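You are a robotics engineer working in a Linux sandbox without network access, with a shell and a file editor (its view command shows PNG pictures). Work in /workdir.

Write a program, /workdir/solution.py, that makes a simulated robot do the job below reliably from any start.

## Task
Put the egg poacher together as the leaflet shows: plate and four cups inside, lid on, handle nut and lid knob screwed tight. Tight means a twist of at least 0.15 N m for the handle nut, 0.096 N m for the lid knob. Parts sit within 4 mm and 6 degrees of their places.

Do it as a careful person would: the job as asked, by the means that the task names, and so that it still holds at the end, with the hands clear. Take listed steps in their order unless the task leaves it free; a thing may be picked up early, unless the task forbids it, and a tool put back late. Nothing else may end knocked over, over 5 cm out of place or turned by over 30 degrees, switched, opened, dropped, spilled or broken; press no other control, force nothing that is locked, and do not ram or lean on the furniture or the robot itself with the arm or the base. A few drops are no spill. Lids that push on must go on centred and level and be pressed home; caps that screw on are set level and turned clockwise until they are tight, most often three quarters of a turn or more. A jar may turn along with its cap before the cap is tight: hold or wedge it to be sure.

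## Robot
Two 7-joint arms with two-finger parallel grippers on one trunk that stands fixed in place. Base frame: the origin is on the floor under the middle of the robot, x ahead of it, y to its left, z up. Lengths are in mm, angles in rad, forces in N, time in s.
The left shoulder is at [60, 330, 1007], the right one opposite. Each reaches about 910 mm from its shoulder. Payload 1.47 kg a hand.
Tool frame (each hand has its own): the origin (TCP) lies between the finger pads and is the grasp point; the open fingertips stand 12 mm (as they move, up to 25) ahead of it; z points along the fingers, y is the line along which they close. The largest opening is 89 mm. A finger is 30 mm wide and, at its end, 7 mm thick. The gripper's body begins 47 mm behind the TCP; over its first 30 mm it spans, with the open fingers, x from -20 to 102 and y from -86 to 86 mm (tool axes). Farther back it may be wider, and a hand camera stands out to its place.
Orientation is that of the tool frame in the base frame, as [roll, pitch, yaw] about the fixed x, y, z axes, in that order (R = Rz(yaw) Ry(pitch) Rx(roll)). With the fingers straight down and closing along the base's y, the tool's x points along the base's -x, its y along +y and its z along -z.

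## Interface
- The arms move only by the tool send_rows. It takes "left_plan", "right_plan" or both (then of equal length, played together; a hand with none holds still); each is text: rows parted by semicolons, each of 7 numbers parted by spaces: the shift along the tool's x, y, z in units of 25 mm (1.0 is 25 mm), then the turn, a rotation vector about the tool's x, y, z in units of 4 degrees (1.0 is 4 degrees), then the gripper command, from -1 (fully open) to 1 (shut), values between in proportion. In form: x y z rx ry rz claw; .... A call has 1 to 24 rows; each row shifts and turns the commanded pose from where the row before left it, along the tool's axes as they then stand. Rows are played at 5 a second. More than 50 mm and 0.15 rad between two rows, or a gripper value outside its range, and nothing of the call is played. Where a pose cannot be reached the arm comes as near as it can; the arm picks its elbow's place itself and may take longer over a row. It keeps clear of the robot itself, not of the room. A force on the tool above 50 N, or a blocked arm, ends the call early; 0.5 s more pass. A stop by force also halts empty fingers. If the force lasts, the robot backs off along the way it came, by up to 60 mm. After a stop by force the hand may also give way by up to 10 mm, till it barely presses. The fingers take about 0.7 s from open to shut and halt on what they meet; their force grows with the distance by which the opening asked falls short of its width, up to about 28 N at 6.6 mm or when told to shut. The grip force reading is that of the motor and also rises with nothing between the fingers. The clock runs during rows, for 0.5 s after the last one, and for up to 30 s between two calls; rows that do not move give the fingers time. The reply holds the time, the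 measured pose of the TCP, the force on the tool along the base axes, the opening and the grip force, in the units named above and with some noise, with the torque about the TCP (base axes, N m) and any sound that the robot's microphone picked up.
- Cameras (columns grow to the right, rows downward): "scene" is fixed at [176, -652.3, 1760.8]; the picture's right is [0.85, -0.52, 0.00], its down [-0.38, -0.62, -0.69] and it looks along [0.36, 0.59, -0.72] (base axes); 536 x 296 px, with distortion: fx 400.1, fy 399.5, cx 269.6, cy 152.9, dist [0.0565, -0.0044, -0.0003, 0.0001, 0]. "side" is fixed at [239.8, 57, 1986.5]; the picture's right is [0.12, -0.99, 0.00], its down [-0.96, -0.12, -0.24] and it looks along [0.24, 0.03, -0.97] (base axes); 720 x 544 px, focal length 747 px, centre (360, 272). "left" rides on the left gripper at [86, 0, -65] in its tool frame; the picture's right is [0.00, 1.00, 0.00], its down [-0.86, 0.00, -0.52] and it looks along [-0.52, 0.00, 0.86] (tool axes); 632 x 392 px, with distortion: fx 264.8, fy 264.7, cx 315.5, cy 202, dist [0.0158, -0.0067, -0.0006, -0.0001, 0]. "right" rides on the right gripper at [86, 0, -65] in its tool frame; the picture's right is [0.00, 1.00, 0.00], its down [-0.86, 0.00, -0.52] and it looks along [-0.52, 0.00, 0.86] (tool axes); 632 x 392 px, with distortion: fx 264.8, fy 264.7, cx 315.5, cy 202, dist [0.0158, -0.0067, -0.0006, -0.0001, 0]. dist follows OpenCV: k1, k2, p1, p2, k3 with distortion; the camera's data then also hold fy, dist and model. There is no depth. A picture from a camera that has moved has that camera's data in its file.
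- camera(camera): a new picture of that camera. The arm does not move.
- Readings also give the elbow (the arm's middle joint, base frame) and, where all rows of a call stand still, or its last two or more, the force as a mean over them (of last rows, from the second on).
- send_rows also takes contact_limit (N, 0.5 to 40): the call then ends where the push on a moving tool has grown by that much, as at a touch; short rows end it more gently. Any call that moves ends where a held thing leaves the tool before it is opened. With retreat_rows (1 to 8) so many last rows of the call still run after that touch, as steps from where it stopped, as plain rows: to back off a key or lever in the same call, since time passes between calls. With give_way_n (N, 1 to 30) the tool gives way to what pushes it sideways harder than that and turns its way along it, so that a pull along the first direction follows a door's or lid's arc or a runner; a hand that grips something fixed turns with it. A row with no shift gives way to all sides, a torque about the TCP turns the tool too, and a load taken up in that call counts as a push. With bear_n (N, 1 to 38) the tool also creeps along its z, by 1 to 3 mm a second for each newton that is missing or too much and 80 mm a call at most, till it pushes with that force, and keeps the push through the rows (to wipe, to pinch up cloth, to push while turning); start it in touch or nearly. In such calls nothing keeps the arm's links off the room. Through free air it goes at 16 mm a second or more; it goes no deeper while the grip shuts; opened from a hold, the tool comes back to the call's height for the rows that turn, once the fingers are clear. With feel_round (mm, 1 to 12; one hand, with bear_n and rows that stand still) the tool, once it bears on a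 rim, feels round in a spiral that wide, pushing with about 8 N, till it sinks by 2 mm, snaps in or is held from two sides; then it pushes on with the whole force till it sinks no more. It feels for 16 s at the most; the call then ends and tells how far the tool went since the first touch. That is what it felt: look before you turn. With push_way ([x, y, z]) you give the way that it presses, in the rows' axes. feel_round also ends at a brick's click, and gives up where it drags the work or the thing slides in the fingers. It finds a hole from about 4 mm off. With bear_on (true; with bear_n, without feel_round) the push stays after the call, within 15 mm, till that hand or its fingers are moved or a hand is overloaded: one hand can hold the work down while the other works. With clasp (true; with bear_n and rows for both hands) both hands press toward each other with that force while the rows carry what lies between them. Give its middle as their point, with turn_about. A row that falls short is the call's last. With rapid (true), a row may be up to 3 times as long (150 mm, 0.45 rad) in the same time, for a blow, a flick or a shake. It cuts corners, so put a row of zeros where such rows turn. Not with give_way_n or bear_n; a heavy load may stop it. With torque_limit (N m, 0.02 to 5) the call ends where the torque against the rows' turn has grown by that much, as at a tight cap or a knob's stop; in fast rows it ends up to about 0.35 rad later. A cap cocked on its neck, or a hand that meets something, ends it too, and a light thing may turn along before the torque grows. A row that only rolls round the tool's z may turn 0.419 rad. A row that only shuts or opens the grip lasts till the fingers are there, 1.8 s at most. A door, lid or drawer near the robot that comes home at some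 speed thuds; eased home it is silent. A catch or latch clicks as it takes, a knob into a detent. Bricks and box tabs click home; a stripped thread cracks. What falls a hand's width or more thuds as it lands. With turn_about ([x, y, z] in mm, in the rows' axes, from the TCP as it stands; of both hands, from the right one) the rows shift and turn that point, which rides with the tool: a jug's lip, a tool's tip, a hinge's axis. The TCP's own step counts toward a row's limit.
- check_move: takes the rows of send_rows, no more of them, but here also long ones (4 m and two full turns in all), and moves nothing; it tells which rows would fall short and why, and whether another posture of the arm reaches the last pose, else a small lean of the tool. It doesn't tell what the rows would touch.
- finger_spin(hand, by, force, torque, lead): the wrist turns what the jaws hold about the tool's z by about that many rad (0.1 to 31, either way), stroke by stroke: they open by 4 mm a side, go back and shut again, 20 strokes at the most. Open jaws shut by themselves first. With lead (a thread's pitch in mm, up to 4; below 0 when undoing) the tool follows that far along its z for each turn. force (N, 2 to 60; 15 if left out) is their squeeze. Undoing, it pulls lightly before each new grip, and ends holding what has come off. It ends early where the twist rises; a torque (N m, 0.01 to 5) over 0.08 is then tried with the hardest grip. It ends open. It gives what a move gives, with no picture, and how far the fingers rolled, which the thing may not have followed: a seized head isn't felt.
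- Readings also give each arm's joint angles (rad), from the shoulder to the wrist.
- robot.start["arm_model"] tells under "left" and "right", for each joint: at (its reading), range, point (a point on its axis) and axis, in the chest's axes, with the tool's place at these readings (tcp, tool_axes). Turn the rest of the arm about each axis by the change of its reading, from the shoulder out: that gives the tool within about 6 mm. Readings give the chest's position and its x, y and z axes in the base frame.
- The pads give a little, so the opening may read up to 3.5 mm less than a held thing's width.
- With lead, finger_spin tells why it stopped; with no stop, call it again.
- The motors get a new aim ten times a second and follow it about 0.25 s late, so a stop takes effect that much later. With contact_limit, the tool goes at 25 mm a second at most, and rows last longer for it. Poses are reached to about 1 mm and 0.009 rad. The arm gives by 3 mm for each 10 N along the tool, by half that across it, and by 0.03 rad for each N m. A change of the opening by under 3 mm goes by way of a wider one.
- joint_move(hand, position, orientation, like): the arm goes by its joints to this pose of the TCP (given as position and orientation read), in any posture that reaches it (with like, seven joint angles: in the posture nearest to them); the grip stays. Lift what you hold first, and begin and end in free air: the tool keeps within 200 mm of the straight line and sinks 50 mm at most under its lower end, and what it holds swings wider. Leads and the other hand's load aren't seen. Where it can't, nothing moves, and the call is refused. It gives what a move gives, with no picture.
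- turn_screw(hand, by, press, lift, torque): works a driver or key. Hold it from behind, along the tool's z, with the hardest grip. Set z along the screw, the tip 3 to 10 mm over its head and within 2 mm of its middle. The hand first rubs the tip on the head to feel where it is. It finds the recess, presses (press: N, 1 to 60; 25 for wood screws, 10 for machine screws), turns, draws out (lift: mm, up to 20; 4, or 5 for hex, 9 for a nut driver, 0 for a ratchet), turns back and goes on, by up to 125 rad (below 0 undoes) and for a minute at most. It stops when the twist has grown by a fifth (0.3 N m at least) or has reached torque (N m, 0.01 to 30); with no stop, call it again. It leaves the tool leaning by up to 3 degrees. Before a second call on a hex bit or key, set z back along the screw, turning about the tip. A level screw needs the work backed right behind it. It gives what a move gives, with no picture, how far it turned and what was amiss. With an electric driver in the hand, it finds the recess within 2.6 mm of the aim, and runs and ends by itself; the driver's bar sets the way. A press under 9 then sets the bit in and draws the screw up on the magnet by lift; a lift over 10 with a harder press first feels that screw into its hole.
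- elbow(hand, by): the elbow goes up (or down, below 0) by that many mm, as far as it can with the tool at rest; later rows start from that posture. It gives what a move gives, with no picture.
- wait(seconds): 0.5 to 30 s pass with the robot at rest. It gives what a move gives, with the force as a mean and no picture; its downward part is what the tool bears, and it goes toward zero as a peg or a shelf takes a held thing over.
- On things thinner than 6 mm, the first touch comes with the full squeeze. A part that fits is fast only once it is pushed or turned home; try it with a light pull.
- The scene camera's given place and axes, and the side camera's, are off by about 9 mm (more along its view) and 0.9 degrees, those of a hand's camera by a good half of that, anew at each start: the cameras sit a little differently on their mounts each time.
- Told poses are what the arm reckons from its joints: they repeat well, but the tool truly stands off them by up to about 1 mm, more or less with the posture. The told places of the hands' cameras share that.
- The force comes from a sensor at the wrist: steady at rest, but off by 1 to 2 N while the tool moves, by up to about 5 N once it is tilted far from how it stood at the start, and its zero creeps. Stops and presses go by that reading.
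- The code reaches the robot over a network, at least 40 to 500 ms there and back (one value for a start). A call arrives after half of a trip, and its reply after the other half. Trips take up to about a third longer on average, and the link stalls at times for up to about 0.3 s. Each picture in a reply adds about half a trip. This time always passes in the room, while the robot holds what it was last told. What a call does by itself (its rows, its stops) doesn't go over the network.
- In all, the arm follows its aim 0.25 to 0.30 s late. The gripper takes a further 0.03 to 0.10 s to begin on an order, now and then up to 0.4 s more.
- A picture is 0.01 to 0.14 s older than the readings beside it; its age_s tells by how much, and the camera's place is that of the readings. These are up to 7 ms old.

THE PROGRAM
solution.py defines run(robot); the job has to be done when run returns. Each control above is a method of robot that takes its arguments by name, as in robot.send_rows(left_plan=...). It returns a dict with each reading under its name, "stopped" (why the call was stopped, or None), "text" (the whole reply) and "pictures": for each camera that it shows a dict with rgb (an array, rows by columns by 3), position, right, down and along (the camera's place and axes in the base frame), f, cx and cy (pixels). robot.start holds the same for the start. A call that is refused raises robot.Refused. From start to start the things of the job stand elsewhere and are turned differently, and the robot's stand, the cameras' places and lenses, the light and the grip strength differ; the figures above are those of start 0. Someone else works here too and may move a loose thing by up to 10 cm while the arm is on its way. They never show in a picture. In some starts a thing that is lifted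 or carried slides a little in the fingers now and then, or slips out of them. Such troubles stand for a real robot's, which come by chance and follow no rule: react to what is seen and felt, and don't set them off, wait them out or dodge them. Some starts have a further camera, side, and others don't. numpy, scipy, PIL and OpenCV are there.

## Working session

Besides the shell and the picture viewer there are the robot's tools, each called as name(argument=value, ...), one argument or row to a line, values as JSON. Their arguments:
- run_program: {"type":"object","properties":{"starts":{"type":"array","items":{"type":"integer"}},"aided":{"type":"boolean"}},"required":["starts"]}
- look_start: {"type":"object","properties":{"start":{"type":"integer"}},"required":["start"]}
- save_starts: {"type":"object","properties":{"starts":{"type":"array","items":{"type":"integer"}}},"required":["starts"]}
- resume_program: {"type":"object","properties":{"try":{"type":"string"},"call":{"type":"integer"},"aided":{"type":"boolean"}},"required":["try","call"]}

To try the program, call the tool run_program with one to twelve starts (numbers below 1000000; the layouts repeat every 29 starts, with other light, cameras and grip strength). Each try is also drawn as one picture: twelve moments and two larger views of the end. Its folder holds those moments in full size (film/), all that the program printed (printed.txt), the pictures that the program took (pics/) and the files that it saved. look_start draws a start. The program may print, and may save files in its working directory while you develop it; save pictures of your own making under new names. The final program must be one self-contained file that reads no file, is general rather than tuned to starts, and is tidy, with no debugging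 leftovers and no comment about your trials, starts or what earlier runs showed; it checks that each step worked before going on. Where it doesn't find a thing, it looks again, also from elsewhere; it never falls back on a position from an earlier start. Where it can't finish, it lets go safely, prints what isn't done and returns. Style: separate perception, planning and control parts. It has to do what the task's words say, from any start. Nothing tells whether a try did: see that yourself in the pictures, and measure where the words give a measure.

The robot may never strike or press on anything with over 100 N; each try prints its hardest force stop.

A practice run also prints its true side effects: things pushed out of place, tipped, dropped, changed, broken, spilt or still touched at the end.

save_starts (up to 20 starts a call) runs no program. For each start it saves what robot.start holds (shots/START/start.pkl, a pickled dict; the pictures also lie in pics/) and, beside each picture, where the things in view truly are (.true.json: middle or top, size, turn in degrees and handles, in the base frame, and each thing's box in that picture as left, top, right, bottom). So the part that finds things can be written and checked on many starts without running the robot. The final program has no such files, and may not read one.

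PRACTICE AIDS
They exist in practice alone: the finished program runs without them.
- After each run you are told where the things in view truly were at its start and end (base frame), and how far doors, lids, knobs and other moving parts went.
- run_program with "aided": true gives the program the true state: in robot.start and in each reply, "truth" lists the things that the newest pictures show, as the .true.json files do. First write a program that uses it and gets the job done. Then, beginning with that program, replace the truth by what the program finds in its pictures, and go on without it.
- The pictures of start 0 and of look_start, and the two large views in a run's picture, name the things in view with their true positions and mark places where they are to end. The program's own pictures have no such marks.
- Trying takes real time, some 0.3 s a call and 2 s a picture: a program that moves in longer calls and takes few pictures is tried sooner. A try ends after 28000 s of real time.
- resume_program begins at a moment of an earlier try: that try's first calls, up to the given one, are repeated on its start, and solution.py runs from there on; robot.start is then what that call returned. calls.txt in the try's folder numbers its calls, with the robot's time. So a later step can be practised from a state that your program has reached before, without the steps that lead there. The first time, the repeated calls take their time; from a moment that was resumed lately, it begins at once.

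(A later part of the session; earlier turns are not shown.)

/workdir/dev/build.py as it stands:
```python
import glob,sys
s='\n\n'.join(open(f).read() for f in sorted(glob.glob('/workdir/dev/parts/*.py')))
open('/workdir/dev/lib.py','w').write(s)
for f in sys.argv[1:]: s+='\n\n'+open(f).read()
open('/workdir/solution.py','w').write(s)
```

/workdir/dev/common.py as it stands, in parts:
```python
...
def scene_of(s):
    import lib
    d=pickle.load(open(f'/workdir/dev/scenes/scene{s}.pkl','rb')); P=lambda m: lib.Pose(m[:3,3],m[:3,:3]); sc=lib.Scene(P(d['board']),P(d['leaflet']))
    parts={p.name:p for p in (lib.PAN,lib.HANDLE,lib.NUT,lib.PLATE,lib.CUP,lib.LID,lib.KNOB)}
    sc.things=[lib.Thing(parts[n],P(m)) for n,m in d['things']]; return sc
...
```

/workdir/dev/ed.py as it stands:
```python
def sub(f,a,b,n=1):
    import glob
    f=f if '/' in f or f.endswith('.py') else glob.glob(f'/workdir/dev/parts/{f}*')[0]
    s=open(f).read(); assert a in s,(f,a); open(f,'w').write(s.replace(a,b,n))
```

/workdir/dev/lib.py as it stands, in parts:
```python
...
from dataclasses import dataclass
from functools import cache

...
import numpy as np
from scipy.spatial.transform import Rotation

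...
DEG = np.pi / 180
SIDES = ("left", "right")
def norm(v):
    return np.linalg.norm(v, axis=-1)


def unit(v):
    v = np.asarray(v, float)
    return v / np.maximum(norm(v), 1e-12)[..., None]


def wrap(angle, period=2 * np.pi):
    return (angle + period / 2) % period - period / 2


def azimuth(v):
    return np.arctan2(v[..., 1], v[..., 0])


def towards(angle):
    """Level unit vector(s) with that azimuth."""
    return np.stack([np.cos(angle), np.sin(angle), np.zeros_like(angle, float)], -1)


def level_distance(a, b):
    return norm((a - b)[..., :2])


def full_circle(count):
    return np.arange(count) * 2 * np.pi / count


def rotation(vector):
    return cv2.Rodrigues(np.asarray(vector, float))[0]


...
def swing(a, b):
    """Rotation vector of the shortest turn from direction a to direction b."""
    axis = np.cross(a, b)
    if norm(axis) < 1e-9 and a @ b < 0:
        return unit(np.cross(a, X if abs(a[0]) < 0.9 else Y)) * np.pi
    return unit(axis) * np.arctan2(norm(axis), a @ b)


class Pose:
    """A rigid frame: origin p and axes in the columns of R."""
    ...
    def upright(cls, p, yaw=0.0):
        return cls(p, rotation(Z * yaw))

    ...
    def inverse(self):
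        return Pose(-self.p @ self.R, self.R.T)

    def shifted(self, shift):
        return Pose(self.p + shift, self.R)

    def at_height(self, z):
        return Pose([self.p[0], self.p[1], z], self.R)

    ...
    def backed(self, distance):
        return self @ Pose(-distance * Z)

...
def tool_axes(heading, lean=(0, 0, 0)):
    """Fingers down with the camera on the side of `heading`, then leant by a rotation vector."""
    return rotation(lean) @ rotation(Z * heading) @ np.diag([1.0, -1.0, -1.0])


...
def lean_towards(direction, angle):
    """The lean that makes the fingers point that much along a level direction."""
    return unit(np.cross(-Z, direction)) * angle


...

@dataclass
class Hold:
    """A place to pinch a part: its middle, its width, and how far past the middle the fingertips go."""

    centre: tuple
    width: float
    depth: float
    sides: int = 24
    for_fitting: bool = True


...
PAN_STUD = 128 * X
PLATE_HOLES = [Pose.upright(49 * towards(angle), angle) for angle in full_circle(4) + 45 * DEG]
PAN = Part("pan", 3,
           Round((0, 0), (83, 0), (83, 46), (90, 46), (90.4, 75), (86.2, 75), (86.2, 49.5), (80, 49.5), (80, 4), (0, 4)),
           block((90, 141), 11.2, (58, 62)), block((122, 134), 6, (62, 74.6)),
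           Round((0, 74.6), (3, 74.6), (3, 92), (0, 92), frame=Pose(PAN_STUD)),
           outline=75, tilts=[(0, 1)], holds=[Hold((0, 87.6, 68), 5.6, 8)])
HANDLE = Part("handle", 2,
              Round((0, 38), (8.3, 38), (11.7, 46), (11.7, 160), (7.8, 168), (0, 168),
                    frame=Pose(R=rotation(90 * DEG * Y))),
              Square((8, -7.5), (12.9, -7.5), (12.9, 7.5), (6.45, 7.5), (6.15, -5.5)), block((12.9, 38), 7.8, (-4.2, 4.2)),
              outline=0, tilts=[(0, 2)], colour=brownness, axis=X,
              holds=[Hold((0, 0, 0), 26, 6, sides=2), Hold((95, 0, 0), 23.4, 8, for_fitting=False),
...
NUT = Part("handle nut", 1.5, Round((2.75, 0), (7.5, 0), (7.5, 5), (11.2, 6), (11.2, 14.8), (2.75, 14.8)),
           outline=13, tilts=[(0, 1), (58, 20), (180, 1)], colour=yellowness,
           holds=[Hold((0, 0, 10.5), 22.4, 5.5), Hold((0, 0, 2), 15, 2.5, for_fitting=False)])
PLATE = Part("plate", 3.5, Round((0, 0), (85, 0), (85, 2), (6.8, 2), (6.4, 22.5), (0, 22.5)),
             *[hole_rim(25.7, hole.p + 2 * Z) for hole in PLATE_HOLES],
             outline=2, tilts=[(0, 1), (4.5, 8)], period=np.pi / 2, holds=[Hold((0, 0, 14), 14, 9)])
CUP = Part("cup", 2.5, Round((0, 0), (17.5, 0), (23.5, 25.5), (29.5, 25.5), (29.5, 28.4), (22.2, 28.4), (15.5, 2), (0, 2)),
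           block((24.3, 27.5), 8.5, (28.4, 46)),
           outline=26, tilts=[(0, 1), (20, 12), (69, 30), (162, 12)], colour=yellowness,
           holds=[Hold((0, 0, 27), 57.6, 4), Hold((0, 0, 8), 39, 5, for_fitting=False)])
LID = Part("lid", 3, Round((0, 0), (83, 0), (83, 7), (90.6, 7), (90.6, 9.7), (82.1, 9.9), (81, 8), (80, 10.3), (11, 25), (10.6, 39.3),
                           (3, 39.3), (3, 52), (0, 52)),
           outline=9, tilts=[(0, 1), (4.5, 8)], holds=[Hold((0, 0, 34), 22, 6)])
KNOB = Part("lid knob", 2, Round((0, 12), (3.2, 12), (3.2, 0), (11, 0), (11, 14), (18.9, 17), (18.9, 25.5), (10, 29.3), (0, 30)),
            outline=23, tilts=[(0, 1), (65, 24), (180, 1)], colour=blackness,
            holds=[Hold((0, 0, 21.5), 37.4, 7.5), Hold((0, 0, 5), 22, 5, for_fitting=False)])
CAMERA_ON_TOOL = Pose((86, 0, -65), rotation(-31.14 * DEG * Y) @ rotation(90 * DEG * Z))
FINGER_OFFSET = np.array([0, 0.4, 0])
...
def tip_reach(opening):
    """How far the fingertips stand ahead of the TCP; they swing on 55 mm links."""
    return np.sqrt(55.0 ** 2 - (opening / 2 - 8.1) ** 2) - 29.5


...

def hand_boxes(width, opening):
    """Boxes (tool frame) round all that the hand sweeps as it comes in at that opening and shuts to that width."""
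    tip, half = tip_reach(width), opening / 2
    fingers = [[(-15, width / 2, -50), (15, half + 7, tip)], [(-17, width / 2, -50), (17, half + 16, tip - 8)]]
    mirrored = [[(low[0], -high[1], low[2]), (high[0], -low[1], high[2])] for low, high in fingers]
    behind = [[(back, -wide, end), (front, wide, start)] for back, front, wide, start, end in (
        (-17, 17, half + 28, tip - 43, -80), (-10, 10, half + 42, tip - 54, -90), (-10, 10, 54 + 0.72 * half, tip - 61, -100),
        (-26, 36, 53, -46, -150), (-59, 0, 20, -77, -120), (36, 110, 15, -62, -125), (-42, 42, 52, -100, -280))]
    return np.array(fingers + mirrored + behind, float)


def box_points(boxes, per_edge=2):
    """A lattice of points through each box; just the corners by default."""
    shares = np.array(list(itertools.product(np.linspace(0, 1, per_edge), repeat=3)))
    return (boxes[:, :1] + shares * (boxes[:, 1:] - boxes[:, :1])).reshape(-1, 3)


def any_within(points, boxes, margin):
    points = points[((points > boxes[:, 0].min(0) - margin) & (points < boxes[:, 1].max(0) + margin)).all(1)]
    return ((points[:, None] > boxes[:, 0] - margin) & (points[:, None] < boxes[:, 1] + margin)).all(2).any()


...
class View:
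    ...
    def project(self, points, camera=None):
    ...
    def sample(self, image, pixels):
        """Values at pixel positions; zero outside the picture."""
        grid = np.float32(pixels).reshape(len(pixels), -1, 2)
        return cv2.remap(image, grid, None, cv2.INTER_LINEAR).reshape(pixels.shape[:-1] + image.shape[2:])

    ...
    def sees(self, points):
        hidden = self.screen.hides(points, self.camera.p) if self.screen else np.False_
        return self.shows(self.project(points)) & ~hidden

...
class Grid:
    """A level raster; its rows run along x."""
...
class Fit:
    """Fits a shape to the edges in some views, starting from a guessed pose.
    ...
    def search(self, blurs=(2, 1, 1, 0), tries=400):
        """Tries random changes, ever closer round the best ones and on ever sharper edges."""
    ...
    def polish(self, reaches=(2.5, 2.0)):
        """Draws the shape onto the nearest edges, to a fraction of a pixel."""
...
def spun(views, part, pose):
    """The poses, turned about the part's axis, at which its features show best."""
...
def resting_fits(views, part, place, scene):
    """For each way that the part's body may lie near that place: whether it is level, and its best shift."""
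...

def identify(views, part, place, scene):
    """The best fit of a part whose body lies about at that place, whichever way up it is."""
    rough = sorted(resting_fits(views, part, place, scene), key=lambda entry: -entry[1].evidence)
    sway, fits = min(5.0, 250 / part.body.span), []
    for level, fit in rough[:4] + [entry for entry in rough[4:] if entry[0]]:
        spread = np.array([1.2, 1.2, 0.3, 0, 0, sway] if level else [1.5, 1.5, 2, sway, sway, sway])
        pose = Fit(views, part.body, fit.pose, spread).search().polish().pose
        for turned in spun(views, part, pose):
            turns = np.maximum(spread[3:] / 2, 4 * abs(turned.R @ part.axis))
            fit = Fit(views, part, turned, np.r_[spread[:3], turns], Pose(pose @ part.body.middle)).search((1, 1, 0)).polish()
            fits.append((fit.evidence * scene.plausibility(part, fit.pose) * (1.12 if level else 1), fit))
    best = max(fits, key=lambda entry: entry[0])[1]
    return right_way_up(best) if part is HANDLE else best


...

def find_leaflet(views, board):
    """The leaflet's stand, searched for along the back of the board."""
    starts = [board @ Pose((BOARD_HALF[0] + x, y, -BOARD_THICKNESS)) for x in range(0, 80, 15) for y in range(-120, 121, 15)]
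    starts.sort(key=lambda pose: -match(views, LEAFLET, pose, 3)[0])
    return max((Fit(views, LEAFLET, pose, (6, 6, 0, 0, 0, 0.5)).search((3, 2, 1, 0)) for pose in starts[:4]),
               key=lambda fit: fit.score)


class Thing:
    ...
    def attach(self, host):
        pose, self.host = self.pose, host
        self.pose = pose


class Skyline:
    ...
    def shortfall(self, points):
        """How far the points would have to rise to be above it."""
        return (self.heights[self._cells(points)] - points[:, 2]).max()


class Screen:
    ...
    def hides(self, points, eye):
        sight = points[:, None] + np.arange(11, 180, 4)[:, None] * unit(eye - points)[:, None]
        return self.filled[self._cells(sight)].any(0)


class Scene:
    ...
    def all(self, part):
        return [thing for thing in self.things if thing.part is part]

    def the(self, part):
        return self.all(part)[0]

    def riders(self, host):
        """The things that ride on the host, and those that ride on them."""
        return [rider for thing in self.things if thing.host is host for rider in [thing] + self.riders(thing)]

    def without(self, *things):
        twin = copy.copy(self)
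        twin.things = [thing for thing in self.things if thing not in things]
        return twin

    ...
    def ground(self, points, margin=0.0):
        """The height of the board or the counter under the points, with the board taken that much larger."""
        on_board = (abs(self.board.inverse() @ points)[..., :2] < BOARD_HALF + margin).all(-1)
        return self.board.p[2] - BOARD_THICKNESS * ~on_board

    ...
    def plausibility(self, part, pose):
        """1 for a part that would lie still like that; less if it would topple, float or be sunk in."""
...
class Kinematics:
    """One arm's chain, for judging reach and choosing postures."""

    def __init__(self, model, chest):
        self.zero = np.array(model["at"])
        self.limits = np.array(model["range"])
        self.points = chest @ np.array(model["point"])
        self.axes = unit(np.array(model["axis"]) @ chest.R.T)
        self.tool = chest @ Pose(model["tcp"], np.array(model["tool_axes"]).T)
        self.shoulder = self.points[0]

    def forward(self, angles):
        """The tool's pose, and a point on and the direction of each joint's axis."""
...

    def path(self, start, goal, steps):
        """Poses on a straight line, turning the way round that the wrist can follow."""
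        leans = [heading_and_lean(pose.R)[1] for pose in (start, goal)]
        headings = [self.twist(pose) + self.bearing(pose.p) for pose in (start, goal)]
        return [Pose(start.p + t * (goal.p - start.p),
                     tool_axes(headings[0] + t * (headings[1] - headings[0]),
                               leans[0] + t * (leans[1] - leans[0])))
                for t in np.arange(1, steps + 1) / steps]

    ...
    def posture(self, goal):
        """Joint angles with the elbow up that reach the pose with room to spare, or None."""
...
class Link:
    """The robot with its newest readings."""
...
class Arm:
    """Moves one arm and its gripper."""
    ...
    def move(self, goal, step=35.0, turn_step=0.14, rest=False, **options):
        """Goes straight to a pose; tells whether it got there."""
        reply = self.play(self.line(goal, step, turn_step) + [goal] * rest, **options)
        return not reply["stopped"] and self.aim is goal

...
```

View /tmp/o.png

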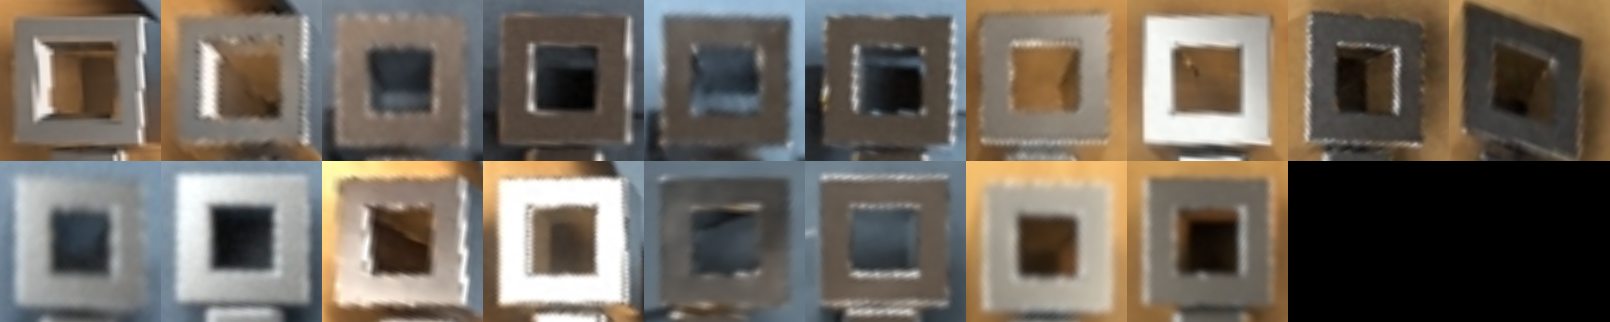

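```bash
cd /workdir/dev; export OMP_NUM_THREADS=1 OPENBLAS_NUM_THREADS=1; python3 - <<'E'
from ed import sub
s=open('parts/12_find.py').read()
a=s.index('def identify'); b=s.index('def find_leaflet')
s=s[:a]+'''def identify(views, part, place, scene, last_seen=None):
    """The best fit of a part whose body lies about at that place, whichever way up it is."""
    rough = sorted(resting_fits(views, part, place, scene), key=lambda entry: -entry[1].evidence)
    guesses = [(level, fit.pose) for rank, (level, fit) in enumerate(rough) if rank < 4 or level]
    sway, fits = min(5.0, 250 / part.body.span), []
    for level, guess in guesses + ([(False, last_seen)] if last_seen else []):
        spread = np.array([1.2, 1.2, 0.3, 0, 0, sway] if level else [1.5, 1.5, 2, sway, sway, sway])
        pose = guess if guess is last_seen else Fit(views, part.body, guess, spread).search().polish().pose
        for turned in spun(views, part, pose):
            turns = np.maximum(spread[3:] / 2, 4 * abs(turned.R @ part.axis))
            fit = Fit(views, part, turned, np.r_[spread[:3], turns], Pose(pose @ part.body.middle))
            fit.search((1, 1, 0)).polish()
            fits.append((fit.evidence * scene.plausibility(part, fit.pose) * (1.12 if level else 1), fit))
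    best = max(fits, key=lambda entry: entry[0])[1]
    if part is HANDLE and chamfer_on_top(views, best.pose):
        best = Fit(views, HANDLE, best.pose @ Pose(R=rotation(np.pi * X)), np.full(6, 0.3)).polish()
    return best


def chamfer_on_top(views, pose):
    """Whether the handle is the other way up: its faces differ only in the chamfer under its square hole."""
    votes = 0.0
    for view, face in itertools.product(views, (1, -1)):
        facing = face * pose.z @ unit(view.camera.p - pose.p)
        strips = Grid((5.5, -4), (10.5, 4), 1).points(7.5 * face)
        points = pose @ np.array([strips @ rotation(Z * angle) for angle in full_circle(4)])
        if facing > 0.35 and view.sees(points[:, 0, 0]).all():
            colours = view.sample(view.rgb, view.project(points)).mean(2)
            unlike_face = norm(colours - colours[:, -1:])
            votes += face * facing * (np.mean(unlike_face[:, 2] / (unlike_face.max(1) + 5)) - 0.45)
    return votes > 0


def best_views(views, point, count=3):
    showing = [view for view in views if view.sees(point + 15 * towards(full_circle(4))).all()]
    return sorted(showing, key=lambda view: norm(view.camera.p - point))[:count]


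def colour_share(views, part, pose):
    """How much of the part's colour the views show where its body would be."""
    points = pose @ part.body.surface
    shades = [part.colour(view.sample(view.rgb, view.project(points)))[view.sees(points)] for view in views]
    return np.concatenate(shades + [[0.0]]).mean()


def convincing(fit, least_score=0.2):
    """Whether a fitted part is really there."""
    part = fit.shape
    return fit.score > least_score and (part.colour is None or colour_share(fit.views, part, fit.pose) > 0.2)


'''+s[b:]
open('parts/12_find.py','w').write(s)

sub('04','''    """A place to pinch a part: its middle, its width, and how far past the middle the fingertips go."""

    centre: tuple
    width: float
    depth: float
    sides: int = 24
    for_fitting: bool = True
''','''    """A place to pinch a part, from so many sides round its axis; the fingertips go `depth` past its centre."""

    centre: tuple
    width: float
    depth: float
    sides: int = 24
    squeeze: float = 90.0
    for_fitting: bool = True
''')
sub('04','@dataclass\nclass Hold','@dataclass(frozen=True)\nclass Hold')
sub('06','''def any_within(points, boxes, margin):
    points = points[((points > boxes[:, 0].min(0) - margin) & (points < boxes[:, 1].max(0) + margin)).all(1)]
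    return ((points[:, None] > boxes[:, 0] - margin) & (points[:, None] < boxes[:, 1] + margin)).all(2).any()''',
'''def clearance(points, boxes, most=10.0):
    """How far the boxes keep from the points, up to `most`; below zero if a point lies within one."""
    points = points[((points > boxes[:, 0].min(0) - most) & (points < boxes[:, 1].max(0) + most)).all(1)]
    return np.maximum(boxes[:, 0] - points[:, None], points[:, None] - boxes[:, 1]).max(2).min(initial=most)''')
sub('06','def hand_boxes','@cache\ndef hand_boxes')
sub('20','''    def path(self, start''','''    def wrist(self, tcp, along):
        """About where the wrist's centre is when the tool stands there and points along that."""
        away = tcp - self.shoulder
        return tcp - 247 * along - 76 * unit(away - along * (away * along).sum(-1, keepdims=True))

    def strain(self, tools, most_lean=65 * DEG):
        """How awkward each tool pose (4 x 4) is for the arm; infinite if it is beyond it."""
        tcp, along = tools[..., :3, 3], tools[..., :3, 2]
        lean = np.arccos(np.clip(-along[..., 2], -1, 1))
        heading = np.arctan2(tools[..., 1, 0] + tools[..., 0, 1], tools[..., 0, 0] - tools[..., 1, 1])
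        twist, stretch = abs(wrap(heading - self.bearing(tcp))), norm(self.wrist(tcp, along) - self.shoulder)
        cost = (lean / (30 * DEG)) ** 2 + (twist / (125 * DEG)) ** 4 + np.maximum(stretch - self.REACH + 25, 0) ** 2 / 400
        return np.where((lean < most_lean) & (twist < 155 * DEG) & (stretch < self.REACH) & (stretch > 230), cost, np.inf)

    def drawn_in(self, pose):
        """The pose, shifted level towards the shoulder as far as is needed to reach it."""
        wrist = self.wrist(pose.p, pose.z) - self.shoulder
        excess = norm(wrist[:2]) - np.sqrt(self.REACH ** 2 - wrist[2] ** 2)
        return pose.shifted(-max(excess, 0) * towards(azimuth(wrist)))

    def path(self, start''')
sub('20','''choosing postures."""
''','''choosing postures."""

    REACH = 643.0
''')
E
cat > parts/22_grips.py <<'E'
HOVER = 50.0


@dataclass(frozen=True)
class Grip:
    """The tool's pose in a part's frame as it pinches one of its holds."""

    pose: Pose
    hold: Hold


class Grips:
    """All the ways to pinch a part: from each side, pitched about the closing line, off centre or shallow."""

    PITCHES = np.r_[-5, 5, np.arange(-170, 181, 10)] * DEG

    def __init__(self, part):
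        self.all, costs, centred = [], [], []
        for hold in part.holds:
            for spin, pitch, aside, shallow in itertools.product(full_circle(hold.sides), self.PITCHES, (0, -8, 8), (0, 1)):
                frame = Pose(R=rotation(part.axis * spin)) @ Pose(hold.centre, rotation(Y * pitch) @ tool_axes(0))
                tip = hold.depth * (0.4 if shallow else 1)
                self.all.append(Grip(frame @ Pose(aside * X + (tip - tip_reach(hold.width)) * Z - FINGER_OFFSET), hold))
                costs.append(1.0 * bool(aside) + 2.0 * shallow)
                centred.append(not aside)
        self.matrices = np.array([grip.pose.matrix for grip in self.all])
        self.tilts = np.arccos(np.clip(-self.matrices[:, 2, 2], -1, 1))
        self.costs = np.array(costs)
        self.for_fitting = np.array([grip.hold.for_fitting for grip in self.all])
        self.coaxial = np.array(centred) & (self.tilts < DEG)


grips_of = cache(Grips)


@cache
def fouls_part(part, grip):
    """Whether the hand would meet the part elsewhere than with its pads."""
    return clearance(grip.pose.inverse() @ part.surface, hand_boxes(grip.hold.width + 1, grip.hold.width + 6)) < -0.8


class Site:
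    """A place where an arm is to take or leave a part, among the things that stand near."""

    GAPS = ((20, 0.0), (12, 0.6), (6, 2.0))

    def __init__(self, scene, chain, pose):
        self.scene, self.chain, self.pose = scene, chain, pose
        self._rooms = {}

    @cached_property
    def obstacles(self):
        points = self.scene.points
        return points[level_distance(points, self.pose.p) < 420]

    def _has_room(self, tool, width, gap):
        boxes = hand_boxes(width, width + gap)
        lattice = tool @ box_points(boxes, 3)
        if (lattice[:, 2] - self.scene.ground(lattice, 3)).min() < 0.9:
            return False
        return all(clearance(tool.backed(back).inverse() @ self.obstacles, boxes) > gap / 5 for back in (0, 25))

    def room(self, grip):
        """The widest gap that the fingers can come in with, and a cost for its narrowness."""
        if grip not in self._rooms:
            tool = self.pose @ grip.pose
            gaps = (entry for entry in self.GAPS if self._has_room(tool, grip.hold.width, entry[0]))
            self._rooms[grip] = next(gaps, (0, np.inf))
        return self._rooms[grip]

    def in_reach(self, grip):
        tool = self.pose @ grip.pose
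        wrist = self.chain.wrist(tool.p, tool.z)
        return (wrist[2] > self.scene.board.p[2] + 85 and norm(self.obstacles - wrist).min(initial=np.inf) > 85
                and self.chain.posture(tool) is not None)


def cheapest(costs, surcharge, patience=600):
    """The least total and its index, where `surcharge(*index)` is too dear to work out for all of them."""
    best = (np.inf, None)
    for flat in np.argsort(costs, axis=None)[:patience]:
        if costs.flat[flat] >= best[0] - 0.05:
            break
        index = np.unravel_index(flat, costs.shape)
        total = costs[index] + surcharge(*index, best[0] - 0.05 - costs[index])
        if total < best[0]:
            best = (total, index)
    return best
E
sed -i 's/from functools import cache/from functools import cache, cached_property/' parts/00_head.py
cat > parts/24_plan.py <<'E'
@dataclass
class Transfer:
    """An arm takes a thing by a grip, with the fingers that much wider than it, to bring it to a goal."""

    arm: "Arm"
    grip: Grip
    gap: float
    goal: Pose
    cost: float


class Planner:
    """Chooses grips, parking places, viewpoints and routes from what is known of the scene."""

    def __init__(self, scene, arms):
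        self.scene, self.arms = scene, arms

    def nearest_arm(self, point):
        return min(self.arms, key=lambda arm: level_distance(point, arm.chain.shoulder))

    def _transfer(self, thing, start, arm, allowed, goals, goal_costs=0.0, rises=(0, 20)):
        """The best grip, of those allowed, by which the arm gets the thing from the start site to one of the goals."""
        grips = grips_of(thing.part)
        taking = grips.costs + arm.chain.strain(start.pose.matrix @ grips.matrices)
        usable = np.flatnonzero(allowed & np.isfinite(taking) & (grips.tilts < 65 * DEG))
        ends = [Site(start.scene, arm.chain, goal.shifted(rises[0] * Z)) for goal in goals]
        leaving = np.max([[arm.chain.strain(goal.shifted(rise * Z).matrix @ grips.matrices[usable]) for goal in goals]
                          for rise in rises], 0)

        def surcharge(row, column, budget):
            grip, end = grips.all[usable[row]], ends[column]
            if start.room(grip)[1] >= budget or fouls_part(thing.part, grip):
                return np.inf
            cost = start.room(grip)[1] + end.room(grip)[1] / 4
            return cost if cost < budget and start.in_reach(grip) and end.in_reach(grip) else np.inf

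        cost, index = cheapest((taking + grips.tilts)[usable, None] + leaving.T + goal_costs, surcharge, 600 * len(goals))
        if index is None:
            return None
        grip = grips.all[usable[index[0]]]
        return Transfer(arm, grip, start.room(grip)[0], goals[index[1]], cost)

    def _site(self, thing, arm, pose=None):
        return Site(self.scene.without(thing), arm.chain, pose or thing.pose)

    def fitting(self, thing, step, pose=None):
        """How to take the thing, from where it lies or from that pose, straight to a free seat."""
        grips = grips_of(thing.part)
        allowed = grips.for_fitting & (grips.coaxial if step.twist else grips.tilts < 35 * DEG)
        return best_of(self._transfer(thing, self._site(thing, arm, pose), arm, allowed, step.free_seats(self.scene),
                                      rises=(step.slack / 2, step.hover)) for arm in self.arms)

    def free_spots(self, thing, arm, near):
        """Places where the thing could stand level with room round it, the handiest first."""
        scene, radius = self.scene.without(thing), norm(thing.part.box[1, :2] - thing.part.middle[:2])
        radius = radius if thing.part is HANDLE else thing.part.body.box[1, 0]
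        spots = Grid((340, -520), (740, 520), 20).points().reshape(-1, 3)
        taken = np.vstack([scene.points, handle_place(scene)])
        room = cKDTree(taken[:, :2]).query(spots[:, :2])[0] - radius
        spots[:, 2] = scene.ground(spots)
        level = scene.ground(spots, radius + 15) == scene.ground(spots, -radius)
        stretches = [level_distance(spots, user.chain.shoulder) for user in (arm, self.nearest_arm(near))]
        costs = ((level_distance(spots, thing.middle) + level_distance(spots, near)) / 500 + np.maximum(70 - room, 0) / 30
                 + sum((np.maximum(abs(stretch - 510) - 70, 0) / 60) ** 2 for stretch in stretches))
        costs[~level | (room < 20)] = np.inf
        while np.isfinite(costs.min()):
            yield spots[costs.argmin()]
            costs[level_distance(spots, spots[costs.argmin()]) < 70] = np.inf

    @staticmethod
    def _standing(part, spot):
        return [Pose.upright(spot, yaw) @ Pose(-part.middle * [1, 1, 0] - part.box[0, 2] * Z) for yaw in full_circle(12)]

    def _onward_costs(self, thing, step, poses):
        """What it would cost to fit the thing from each of these poses, which differ only in their yaw."""
        plans = [self.fitting(thing, step, pose) for pose in (poses if thing.part.features else poses[:1])] if step else []
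        return np.array([plan.cost if plan else 20.0 for plan in plans] or [0.0])

    def parking(self, thing, step=None):
        """How to stand the thing upright on a free spot, from which that step, if any, is then easy."""
        near, plans = step.free_seats(self.scene)[0].p if step else thing.middle, []
        for arm in self.arms:
            start = self._site(thing, arm)
            if level_distance(thing.middle, arm.chain.shoulder) < 950:
                for spot in itertools.islice(self.free_spots(thing, arm, near), 3):
                    goals = self._standing(thing.part, spot)
                    if self._transfer(thing, start, arm, True, goals):
                        plans.append(self._transfer(thing, start, arm, True, goals, self._onward_costs(thing, step, goals)))
                        if plans[-1] and plans[-1].cost < 20:
                            break
        return best_of(plans)

    def putting_down(self, thing, arm, grip, step):
        """Where the arm can stand the thing that it holds."""
        scene, near = self.scene.without(thing), step.free_seats(self.scene)[0].p if step else thing.middle
        for spot in itertools.islice(self.free_spots(thing, arm, near), 12):
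            sites = [Site(scene, arm.chain, pose) for pose in self._standing(thing.part, spot)]
            costs = np.array([arm.chain.strain((site.pose @ grip.pose).matrix) + site.room(grip)[1] for site in sites])
            if np.isfinite(costs.min()):
                costs = costs + self._onward_costs(thing, step, [site.pose for site in sites])
                _, index = cheapest(costs, lambda i, _: 0 if sites[i].in_reach(grip) else np.inf)
                if index:
                    return sites[index[0]].pose
        return None

    def handover(self, thing):
        """Two transfers that meet in the air, so that the second arm holds the thing from its top."""
        grips, giver = grips_of(thing.part), self.nearest_arm(thing.middle)
        taker, start = next(arm for arm in self.arms if arm is not giver), self._site(thing, giver)
        taking = grips.costs + giver.chain.strain(start.pose.matrix @ grips.matrices)
        firsts, seconds = np.flatnonzero(np.isfinite(taking)), np.flatnonzero(grips.coaxial & (grips.costs == 0))
        lever = np.array([norm(grip.hold.centre - thing.part.middle) / 100 for grip in grips.all])

        def surcharge(row, column, _):
            first, second = grips.all[firsts[row]], grips.all[seconds[column]]
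            if np.isinf(start.room(first)[1]) or fouls_part(thing.part, first) or hands_clash(first, second):
                return np.inf
            return start.room(first)[1] if self._meeting(thing, {giver: first, taker: second}) else np.inf

        cost, index = cheapest((taking + lever)[firsts, None] + lever[seconds], surcharge, 3000)
        if index is None:
            return None
        first, second = grips.all[firsts[index[0]]], grips.all[seconds[index[1]]]
        meeting = self._meeting(thing, {giver: first, taker: second})
        return Transfer(giver, first, start.room(first)[0], meeting, cost), Transfer(taker, second, 16, meeting, cost)

    def _meeting(self, thing, grips):
        """A pose of the thing, low in front of the robot, at which both arms can hold it by their grips."""
        left, right = (grips[arm].pose for arm in self.arms)
        across = Pose(R=rotation(swing(unit(left.z - right.z), -Y))) @ Pose(-(left.p + right.p) / 2)
        skyline, poses, costs = self.scene.without(thing).skyline(20), [], []
        for x, roll in itertools.product((420, 480, 540), full_circle(12)):
            pose = Pose((x, 0, 0), rotation(Y * roll)) @ across
            bulk = [hand_bulk(arm.chain, (pose @ grip.pose).backed(back)) for arm, grip in grips.items() for back in (0, HOVER)]
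            poses.append(pose.shifted((skyline.shortfall(np.vstack(bulk + [pose @ thing.part.surface])) + 40) * Z))
            costs.append(poses[-1].p[2] / 30 + sum(arm.chain.strain((poses[-1] @ grip.pose).matrix, 100 * DEG)
                                                    for arm, grip in grips.items()))

        def surcharge(i, _):
            tools = [(arm, (poses[i] @ grip.pose).backed(back)) for arm, grip in grips.items() for back in (0, 2 * HOVER)]
            return 0 if all(arm.chain.posture(tool) is not None for arm, tool in tools) else np.inf

        _, index = cheapest(np.array(costs), surcharge)
        return poses[index[0]] if index else None

    def pan_shift(self):
        """How to slide the pan so that a hand can stand straight over both its screws; None if it need not move."""
        pan = self.scene.the(PAN)
        others = cKDTree(self.scene.without(pan).points[:, :2])
        screws = np.array([Pose(pan.pose @ top, tool_axes(0)).matrix for top in (PAN_STUD + 160 * Z, 200 * Z)])
        for shift in sorted(Grid((-150, -150), (150, 150), 10).points().reshape(-1, 3), key=norm):
            strains = np.min([arm.chain.strain(Pose(shift).matrix @ screws) for arm in self.arms], 0)
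            if strains.max() < (0.5 if shift.any() else 1.2):
                if not shift.any():
                    return None
                if min(others.query((pan.points + share * shift)[:, :2])[0].min() for share in (0.5, 1)) > 4:
                    grips = grips_of(PAN)
                    inline = abs(grips.matrices[:, :3, 1] @ pan.pose.R.T @ unit(shift)) > 0.7
                    return best_of(self._transfer(pan, self._site(pan, arm), arm, inline, [pan.pose.shifted(shift)])
                                   for arm in self.arms)
        return None

    def viewpoints(self, arm, target, screen, distance, count):
        """Tool poses from which the hand's camera has the target in sight from unlike directions."""
        skyline, bearing, candidates = self.scene.skyline(45), arm.chain.bearing(target), []
        for twist, lean, aside in itertools.product(np.arange(-120, 121, 30) * DEG, np.arange(0, 46, 15) * DEG, (0, 0.35)):
            axes = Pose(R=tool_axes(bearing + twist, lean_towards(towards(bearing), lean)))
            camera = axes @ CAMERA_ON_TOOL
            tool = axes.shifted(target - distance * unit(camera.z - aside * camera.y) - camera.p)
            lift = max(skyline.shortfall(hand_bulk(arm.chain, tool)) + 15, 0)
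            tool = tool.shifted(lift * Z)
            eye = tool @ CAMERA_ON_TOOL.p
            hidden = screen.hides(target + 12 * towards(full_circle(6)), eye).mean()
            cost = arm.chain.strain(tool.matrix) / 2 + lift / 40 + 6 * hidden
            if np.isfinite(cost):
                candidates.append((cost, tool, unit(eye - target)))
        chosen = []
        while candidates and len(chosen) < count:
            candidates.sort(key=lambda c: c[0] + sum(5 * max(1 - norm(c[2] - other[2]) / 0.7, 0) for other in chosen))
            best = candidates.pop(0)
            if arm.chain.posture(best[1]) is not None:
                chosen.append(best)
        return sorted((tool for _, tool, _ in chosen), key=arm.chain.twist, reverse=bool(arm.chain.twist(arm.aim) > 0))

    def route(self, arm, goal):
        """Waypoints to the goal that keep the hand and its load just above everything on the way."""
        load = self.scene.riders(arm)
        skyline = self.scene.without(*load).skyline(45)
        carried = [thing.local @ thing.part.surface for thing in load]
        line = [arm.aim] + arm.chain.path(arm.aim, goal, 16)
        top = max(pose.p[2] + 14 + skyline.shortfall(np.vstack([hand_bulk(arm.chain, pose)] + [pose @ c for c in carried]))
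                  for pose in line)
        return [arm.chain.drawn_in(pose.at_height(top)) for pose in (arm.aim, goal) if pose.p[2] < top] + [goal]


def best_of(plans):
    return min(filter(None, plans), key=lambda plan: plan.cost, default=None)


def handle_place(scene):
    """Points of the handle as it will stand out from the pan."""
    return scene.the(PAN).pose @ HANDLE_STEP.seats[0] @ HANDLE.surface


def hand_bulk(chain, tool):
    """Points through the open hand and round the wrist."""
    wrist = chain.wrist(tool.p, tool.z)
    return np.vstack([tool @ box_points(hand_boxes(20, 89), 4), box_points(np.array([[wrist - 60, wrist + 60]]), 3)])


def hands_clash(first, second):
    boxes = [hand_boxes(grip.hold.width, grip.hold.width + 16) for grip in (first, second)]
    between = first.pose.inverse() @ second.pose
    return min(clearance(between @ box_points(boxes[1], 5), boxes[0]),
               clearance(between.inverse() @ box_points(boxes[0], 5), boxes[1])) < 3.5
E
cat > parts/07_steps.py <<'E'
@dataclass(frozen=True)
class Step:
    """A step of the leaflet: a part goes straight down onto one of the seats on its host.

    It may first touch `entry` above the seat, and is on its way in once it is within `slack` of
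    it; `push` is the most force that this takes. A part with a `twist` is then screwed that tight.
    """

    part: Part
    host: Part
    seats: tuple
    entry: float
    slack: float
    push: float
    twist: float = 0.0

    hover = property(lambda self: self.entry + 10)

    def free_seats(self, scene):
        host = scene.the(self.host)
        taken = [thing.local.p for thing in scene.all(self.part) if thing.host is host]
        return [host.pose @ seat for seat in self.seats if all(norm(seat.p - place) > 20 for place in taken)]


def seats_round(point, count):
    return tuple(Pose.upright(point, yaw) for yaw in full_circle(count))


HANDLE_STEP = Step(HANDLE, PAN, (Pose(PAN_STUD + 69.5 * Z),), entry=30, slack=4, push=6)
STEPS = [HANDLE_STEP,
         Step(NUT, PAN, seats_round(PAN_STUD + 77.5 * Z, 12), entry=14.5, slack=10, push=3, twist=0.15),
         Step(PLATE, PAN, seats_round(49.5 * Z, 4), entry=26, slack=4, push=4),
         Step(CUP, PLATE, tuple(hole.shifted(-23 * Z) for hole in PLATE_HOLES), entry=25, slack=9, push=3),
         Step(LID, PAN, seats_round(68 * Z, 12), entry=8, slack=3.5, push=6),
         Step(KNOB, LID, seats_round(40 * Z, 12), entry=12, slack=7.5, push=3, twist=0.096)]
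E
sed -i 's/^from scipy.spatial.transform/from scipy.spatial import cKDTree\nfrom scipy.spatial.transform/' parts/00_head.py
cat > t_plan.py <<'E'
import sys,time
from lib import *; from common import *
class R: pass
def desc(p,th):
    if not p: return None
    g=p.grip; a=p.arm; t0,t1=th.pose@g.pose,p.goal@g.pose; L=lambda t: f'{np.degrees(np.arccos(-t.z[2].clip(-1,1))):.0f}/{a.chain.twist(t)/DEG:.0f}'
    i=grips_of(th.part).all.index(g)
    return f'{a.side[0]} c{p.cost:.1f} gap{p.gap} h{th.part.holds.index(g.hold)} v{grips_of(th.part).costs[i]:.0f} {L(t0)}>{L(t1)} {p.goal.p.round()}'
for s in map(int,sys.argv[1:]):
    r=R(); r.start=load(s); link=Link(r); arms=[Arm(link,x) for x in SIDES]; sc=scene_of(s); P=Planner(sc,arms); print('== start',s)
    t0=time.time(); p=P.pan_shift()
    if p: print('  pan',desc(p,sc.the(PAN)),'%.1fs'%(time.time()-t0)); sc.the(PAN).pose=p.goal
    for step in STEPS:
        for th in sc.all(step.part):
            t0=time.time(); p=P.fitting(th,step); o=''
            if not p:
                q=P.parking(th,step)
                if q: o='park '+desc(q,th); th.pose=q.goal
                else:
                    h=P.handover(th)
                    if h: o='hand '+desc(h[0],th); th.pose=h[0].goal; h[1].goal=P.putting_down(th,h[1].arm,h[1].grip,step); o+=' | '+desc(h[1],th); th.pose=h[1].goal
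                p=P.fitting(th,step)
            if o or not p or p.cost>1.5 or time.time()-t0>3: print('  ',th.part.name,o,'fit',desc(p,th),'%.1fs'%(time.time()-t0),flush=True)
            th.pose=p.goal if p else step.free_seats(sc)[0]; th.attach(sc.the(step.host))
E
python3 build.py;  (python3 t_det.py 3 18 > /tmp/a.txt &  python3 t_det.py 20 26 28 > /tmp/b.txt; wait); cat /tmp/a.txt /tmp/b.txt; (python3 t_plan.py 1 2 3 4 18 > /tmp/a.txt 2>&1 &  python3 t_plan.py 19 20 25 26 28 > /tmp/b.txt 2>&1; wait); cat /tmp/a.txt /tmp/b.txt
```

```text
3 leaf 0.45 [179. -35.] 0.42 0.72 0.44 0.54 0.52 0.52 0.47 0.48 (flip 98 81) 0.56 0.66 51s
18 leaf 0.50 [183.   0.] 0.40 0.69 0.46 0.57 0.58 0.57 0.55 0.37 (flip 68 59) [handle 0.92 0.45 e1 t19 > 0.37 e5 t4/17] 0.46 0.54 48s
20 leaf 0.46 [183.   0.] 0.39 0.72 0.50 0.52 0.61 0.58 0.49 0.54 (flip 116 114) [handle 1.07 0.53 e1 t1 > 0.54 e1 t3/0] 0.49 0.77 56s
26 leaf 0.59 [182.   0.] 0.31 0.60 0.42 0.58 0.59 0.60 0.52 0.51 (flip 113 114) 0.34 0.56 48s
28 leaf 0.61 [175. -17.] 0.36 0.75 0.46 0.61 0.57 0.62 0.62 0.53 (flip 111 120) 0.55 0.64 53s
== start 1
  pan l c0.1 gap20 h0 v0 0/60>0/61 [676. 106. 750.] 0.6s
   handle hand r c2.9 gap20 h1 v2 6/-70>77/-63 [517.   2. 828.] | l c2.9 gap16 h2 v0 77/65>0/52 [498. -60. 752.] fit r c0.3 gap20 h0 v0 0/-32>0/63 [675. -22. 819.] 2.2s
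   cup park r c1.8 gap12 h0 v1 0/-10>0/-23 [500.  20. 740.] fit l c0.2 gap20 h0 v0 0/35>0/69 [641.  72. 776.] 33.0s
   cup park r c0.5 gap20 h0 v0 0/-4>0/10 [500. -20. 740.] fit l c0.5 gap20 h0 v0 0/-22>0/-27 [642. 141. 776.] 47.2s
   cup  fit r c6.0 gap20 h0 v3 30/1>30/9 [711. 141. 776.] 0.6s
   cup park r c2.5 gap20 h0 v0 20/-12>20/85 [500. -20. 740.] fit l c0.8 gap20 h0 v0 0/-82>0/-24 [710.  72. 776.] 38.7s
== start 2
   handle  fit l c2.0 gap20 h0 v2 0/-44>0/-53 [596. -71. 820.] 0.2s
   handle nut park l c3.7 gap20 h0 v1 46/55>10/-50 [400.  60. 740.] fit l c0.0 gap20 h0 v0 0/-7>0/-8 [596. -71. 828.] 0.4s
   cup park r c3.9 gap20 h0 v0 40/-40>30/19 [400. -40. 740.] fit l c0.6 gap20 h0 v0 0/-13>0/68 [631.  92. 777.] 51.9s
== start 3
   handle  fit r c2.2 gap20 h0 v2 1/71>0/69 [ 596. -122.  818.] 0.1s
   handle nut  fit l c2.4 gap20 h0 v0 0/52>0/40 [ 596. -122.  826.] 0.0s
   cup  fit r c1.8 gap12 h0 v1 0/-52>0/-1 [561. -29. 775.] 1.1s
== start 4
   handle nut park l c8.3 gap20 h0 v3 13/10>60/59 [400.  20. 740.] fit r c0.0 gap20 h0 v0 0/-1>0/-6 [ 595. -122.  827.] 0.9s
   cup  fit r c2.3 gap20 h0 v1 5/-26>5/114 [561.  40. 776.] 2.2s
== start 18
  pan r c0.0 gap20 h0 v0 0/26>0/24 [655.   5. 750.] 0.1s
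   cup park r c4.7 gap20 h0 v0 30/6>30/-47 [480. -80. 740.] fit l c0.8 gap20 h0 v0 0/74>0/70 [690.  39. 776.] 21.3s
   lid knob hand l c0.2 gap20 h1 v0 0/-6>90/-35 [420.  12. 898.] | r c0.2 gap16 h0 v0 90/-85>0/5 [460.   0. 740.] fit l c0.1 gap20 h0 v0 0/-6>0/13 [655.   5. 858.] 0.3s
== start 19
Traceback (most recent call last):
  File "/workdir/dev/t_plan.py", line 21, in <module>
    if h: o='hand '+desc(h[0],th); th.pose=h[0].goal; h[1].goal=P.putting_down(th,h[1].arm,h[1].grip,step); o+=' | '+desc(h[1],th); th.pose=h[1].goal
                                                                                                                     ~~~~^^^^^^^^^
  File "/workdir/dev/t_plan.py", line 6, in desc
    g=p.grip; a=p.arm; t0,t1=th.pose@g.pose,p.goal@g.pose; L=lambda t: f'{np.degrees(np.arccos(-t.z[2].clip(-1,1))):.0f}/{a.chain.twist(t)/DEG:.0f}'
                                            ~~~~~~^~~~~~~
TypeError: unsupported operand type(s) for @: 'NoneType' and 'Pose'
```

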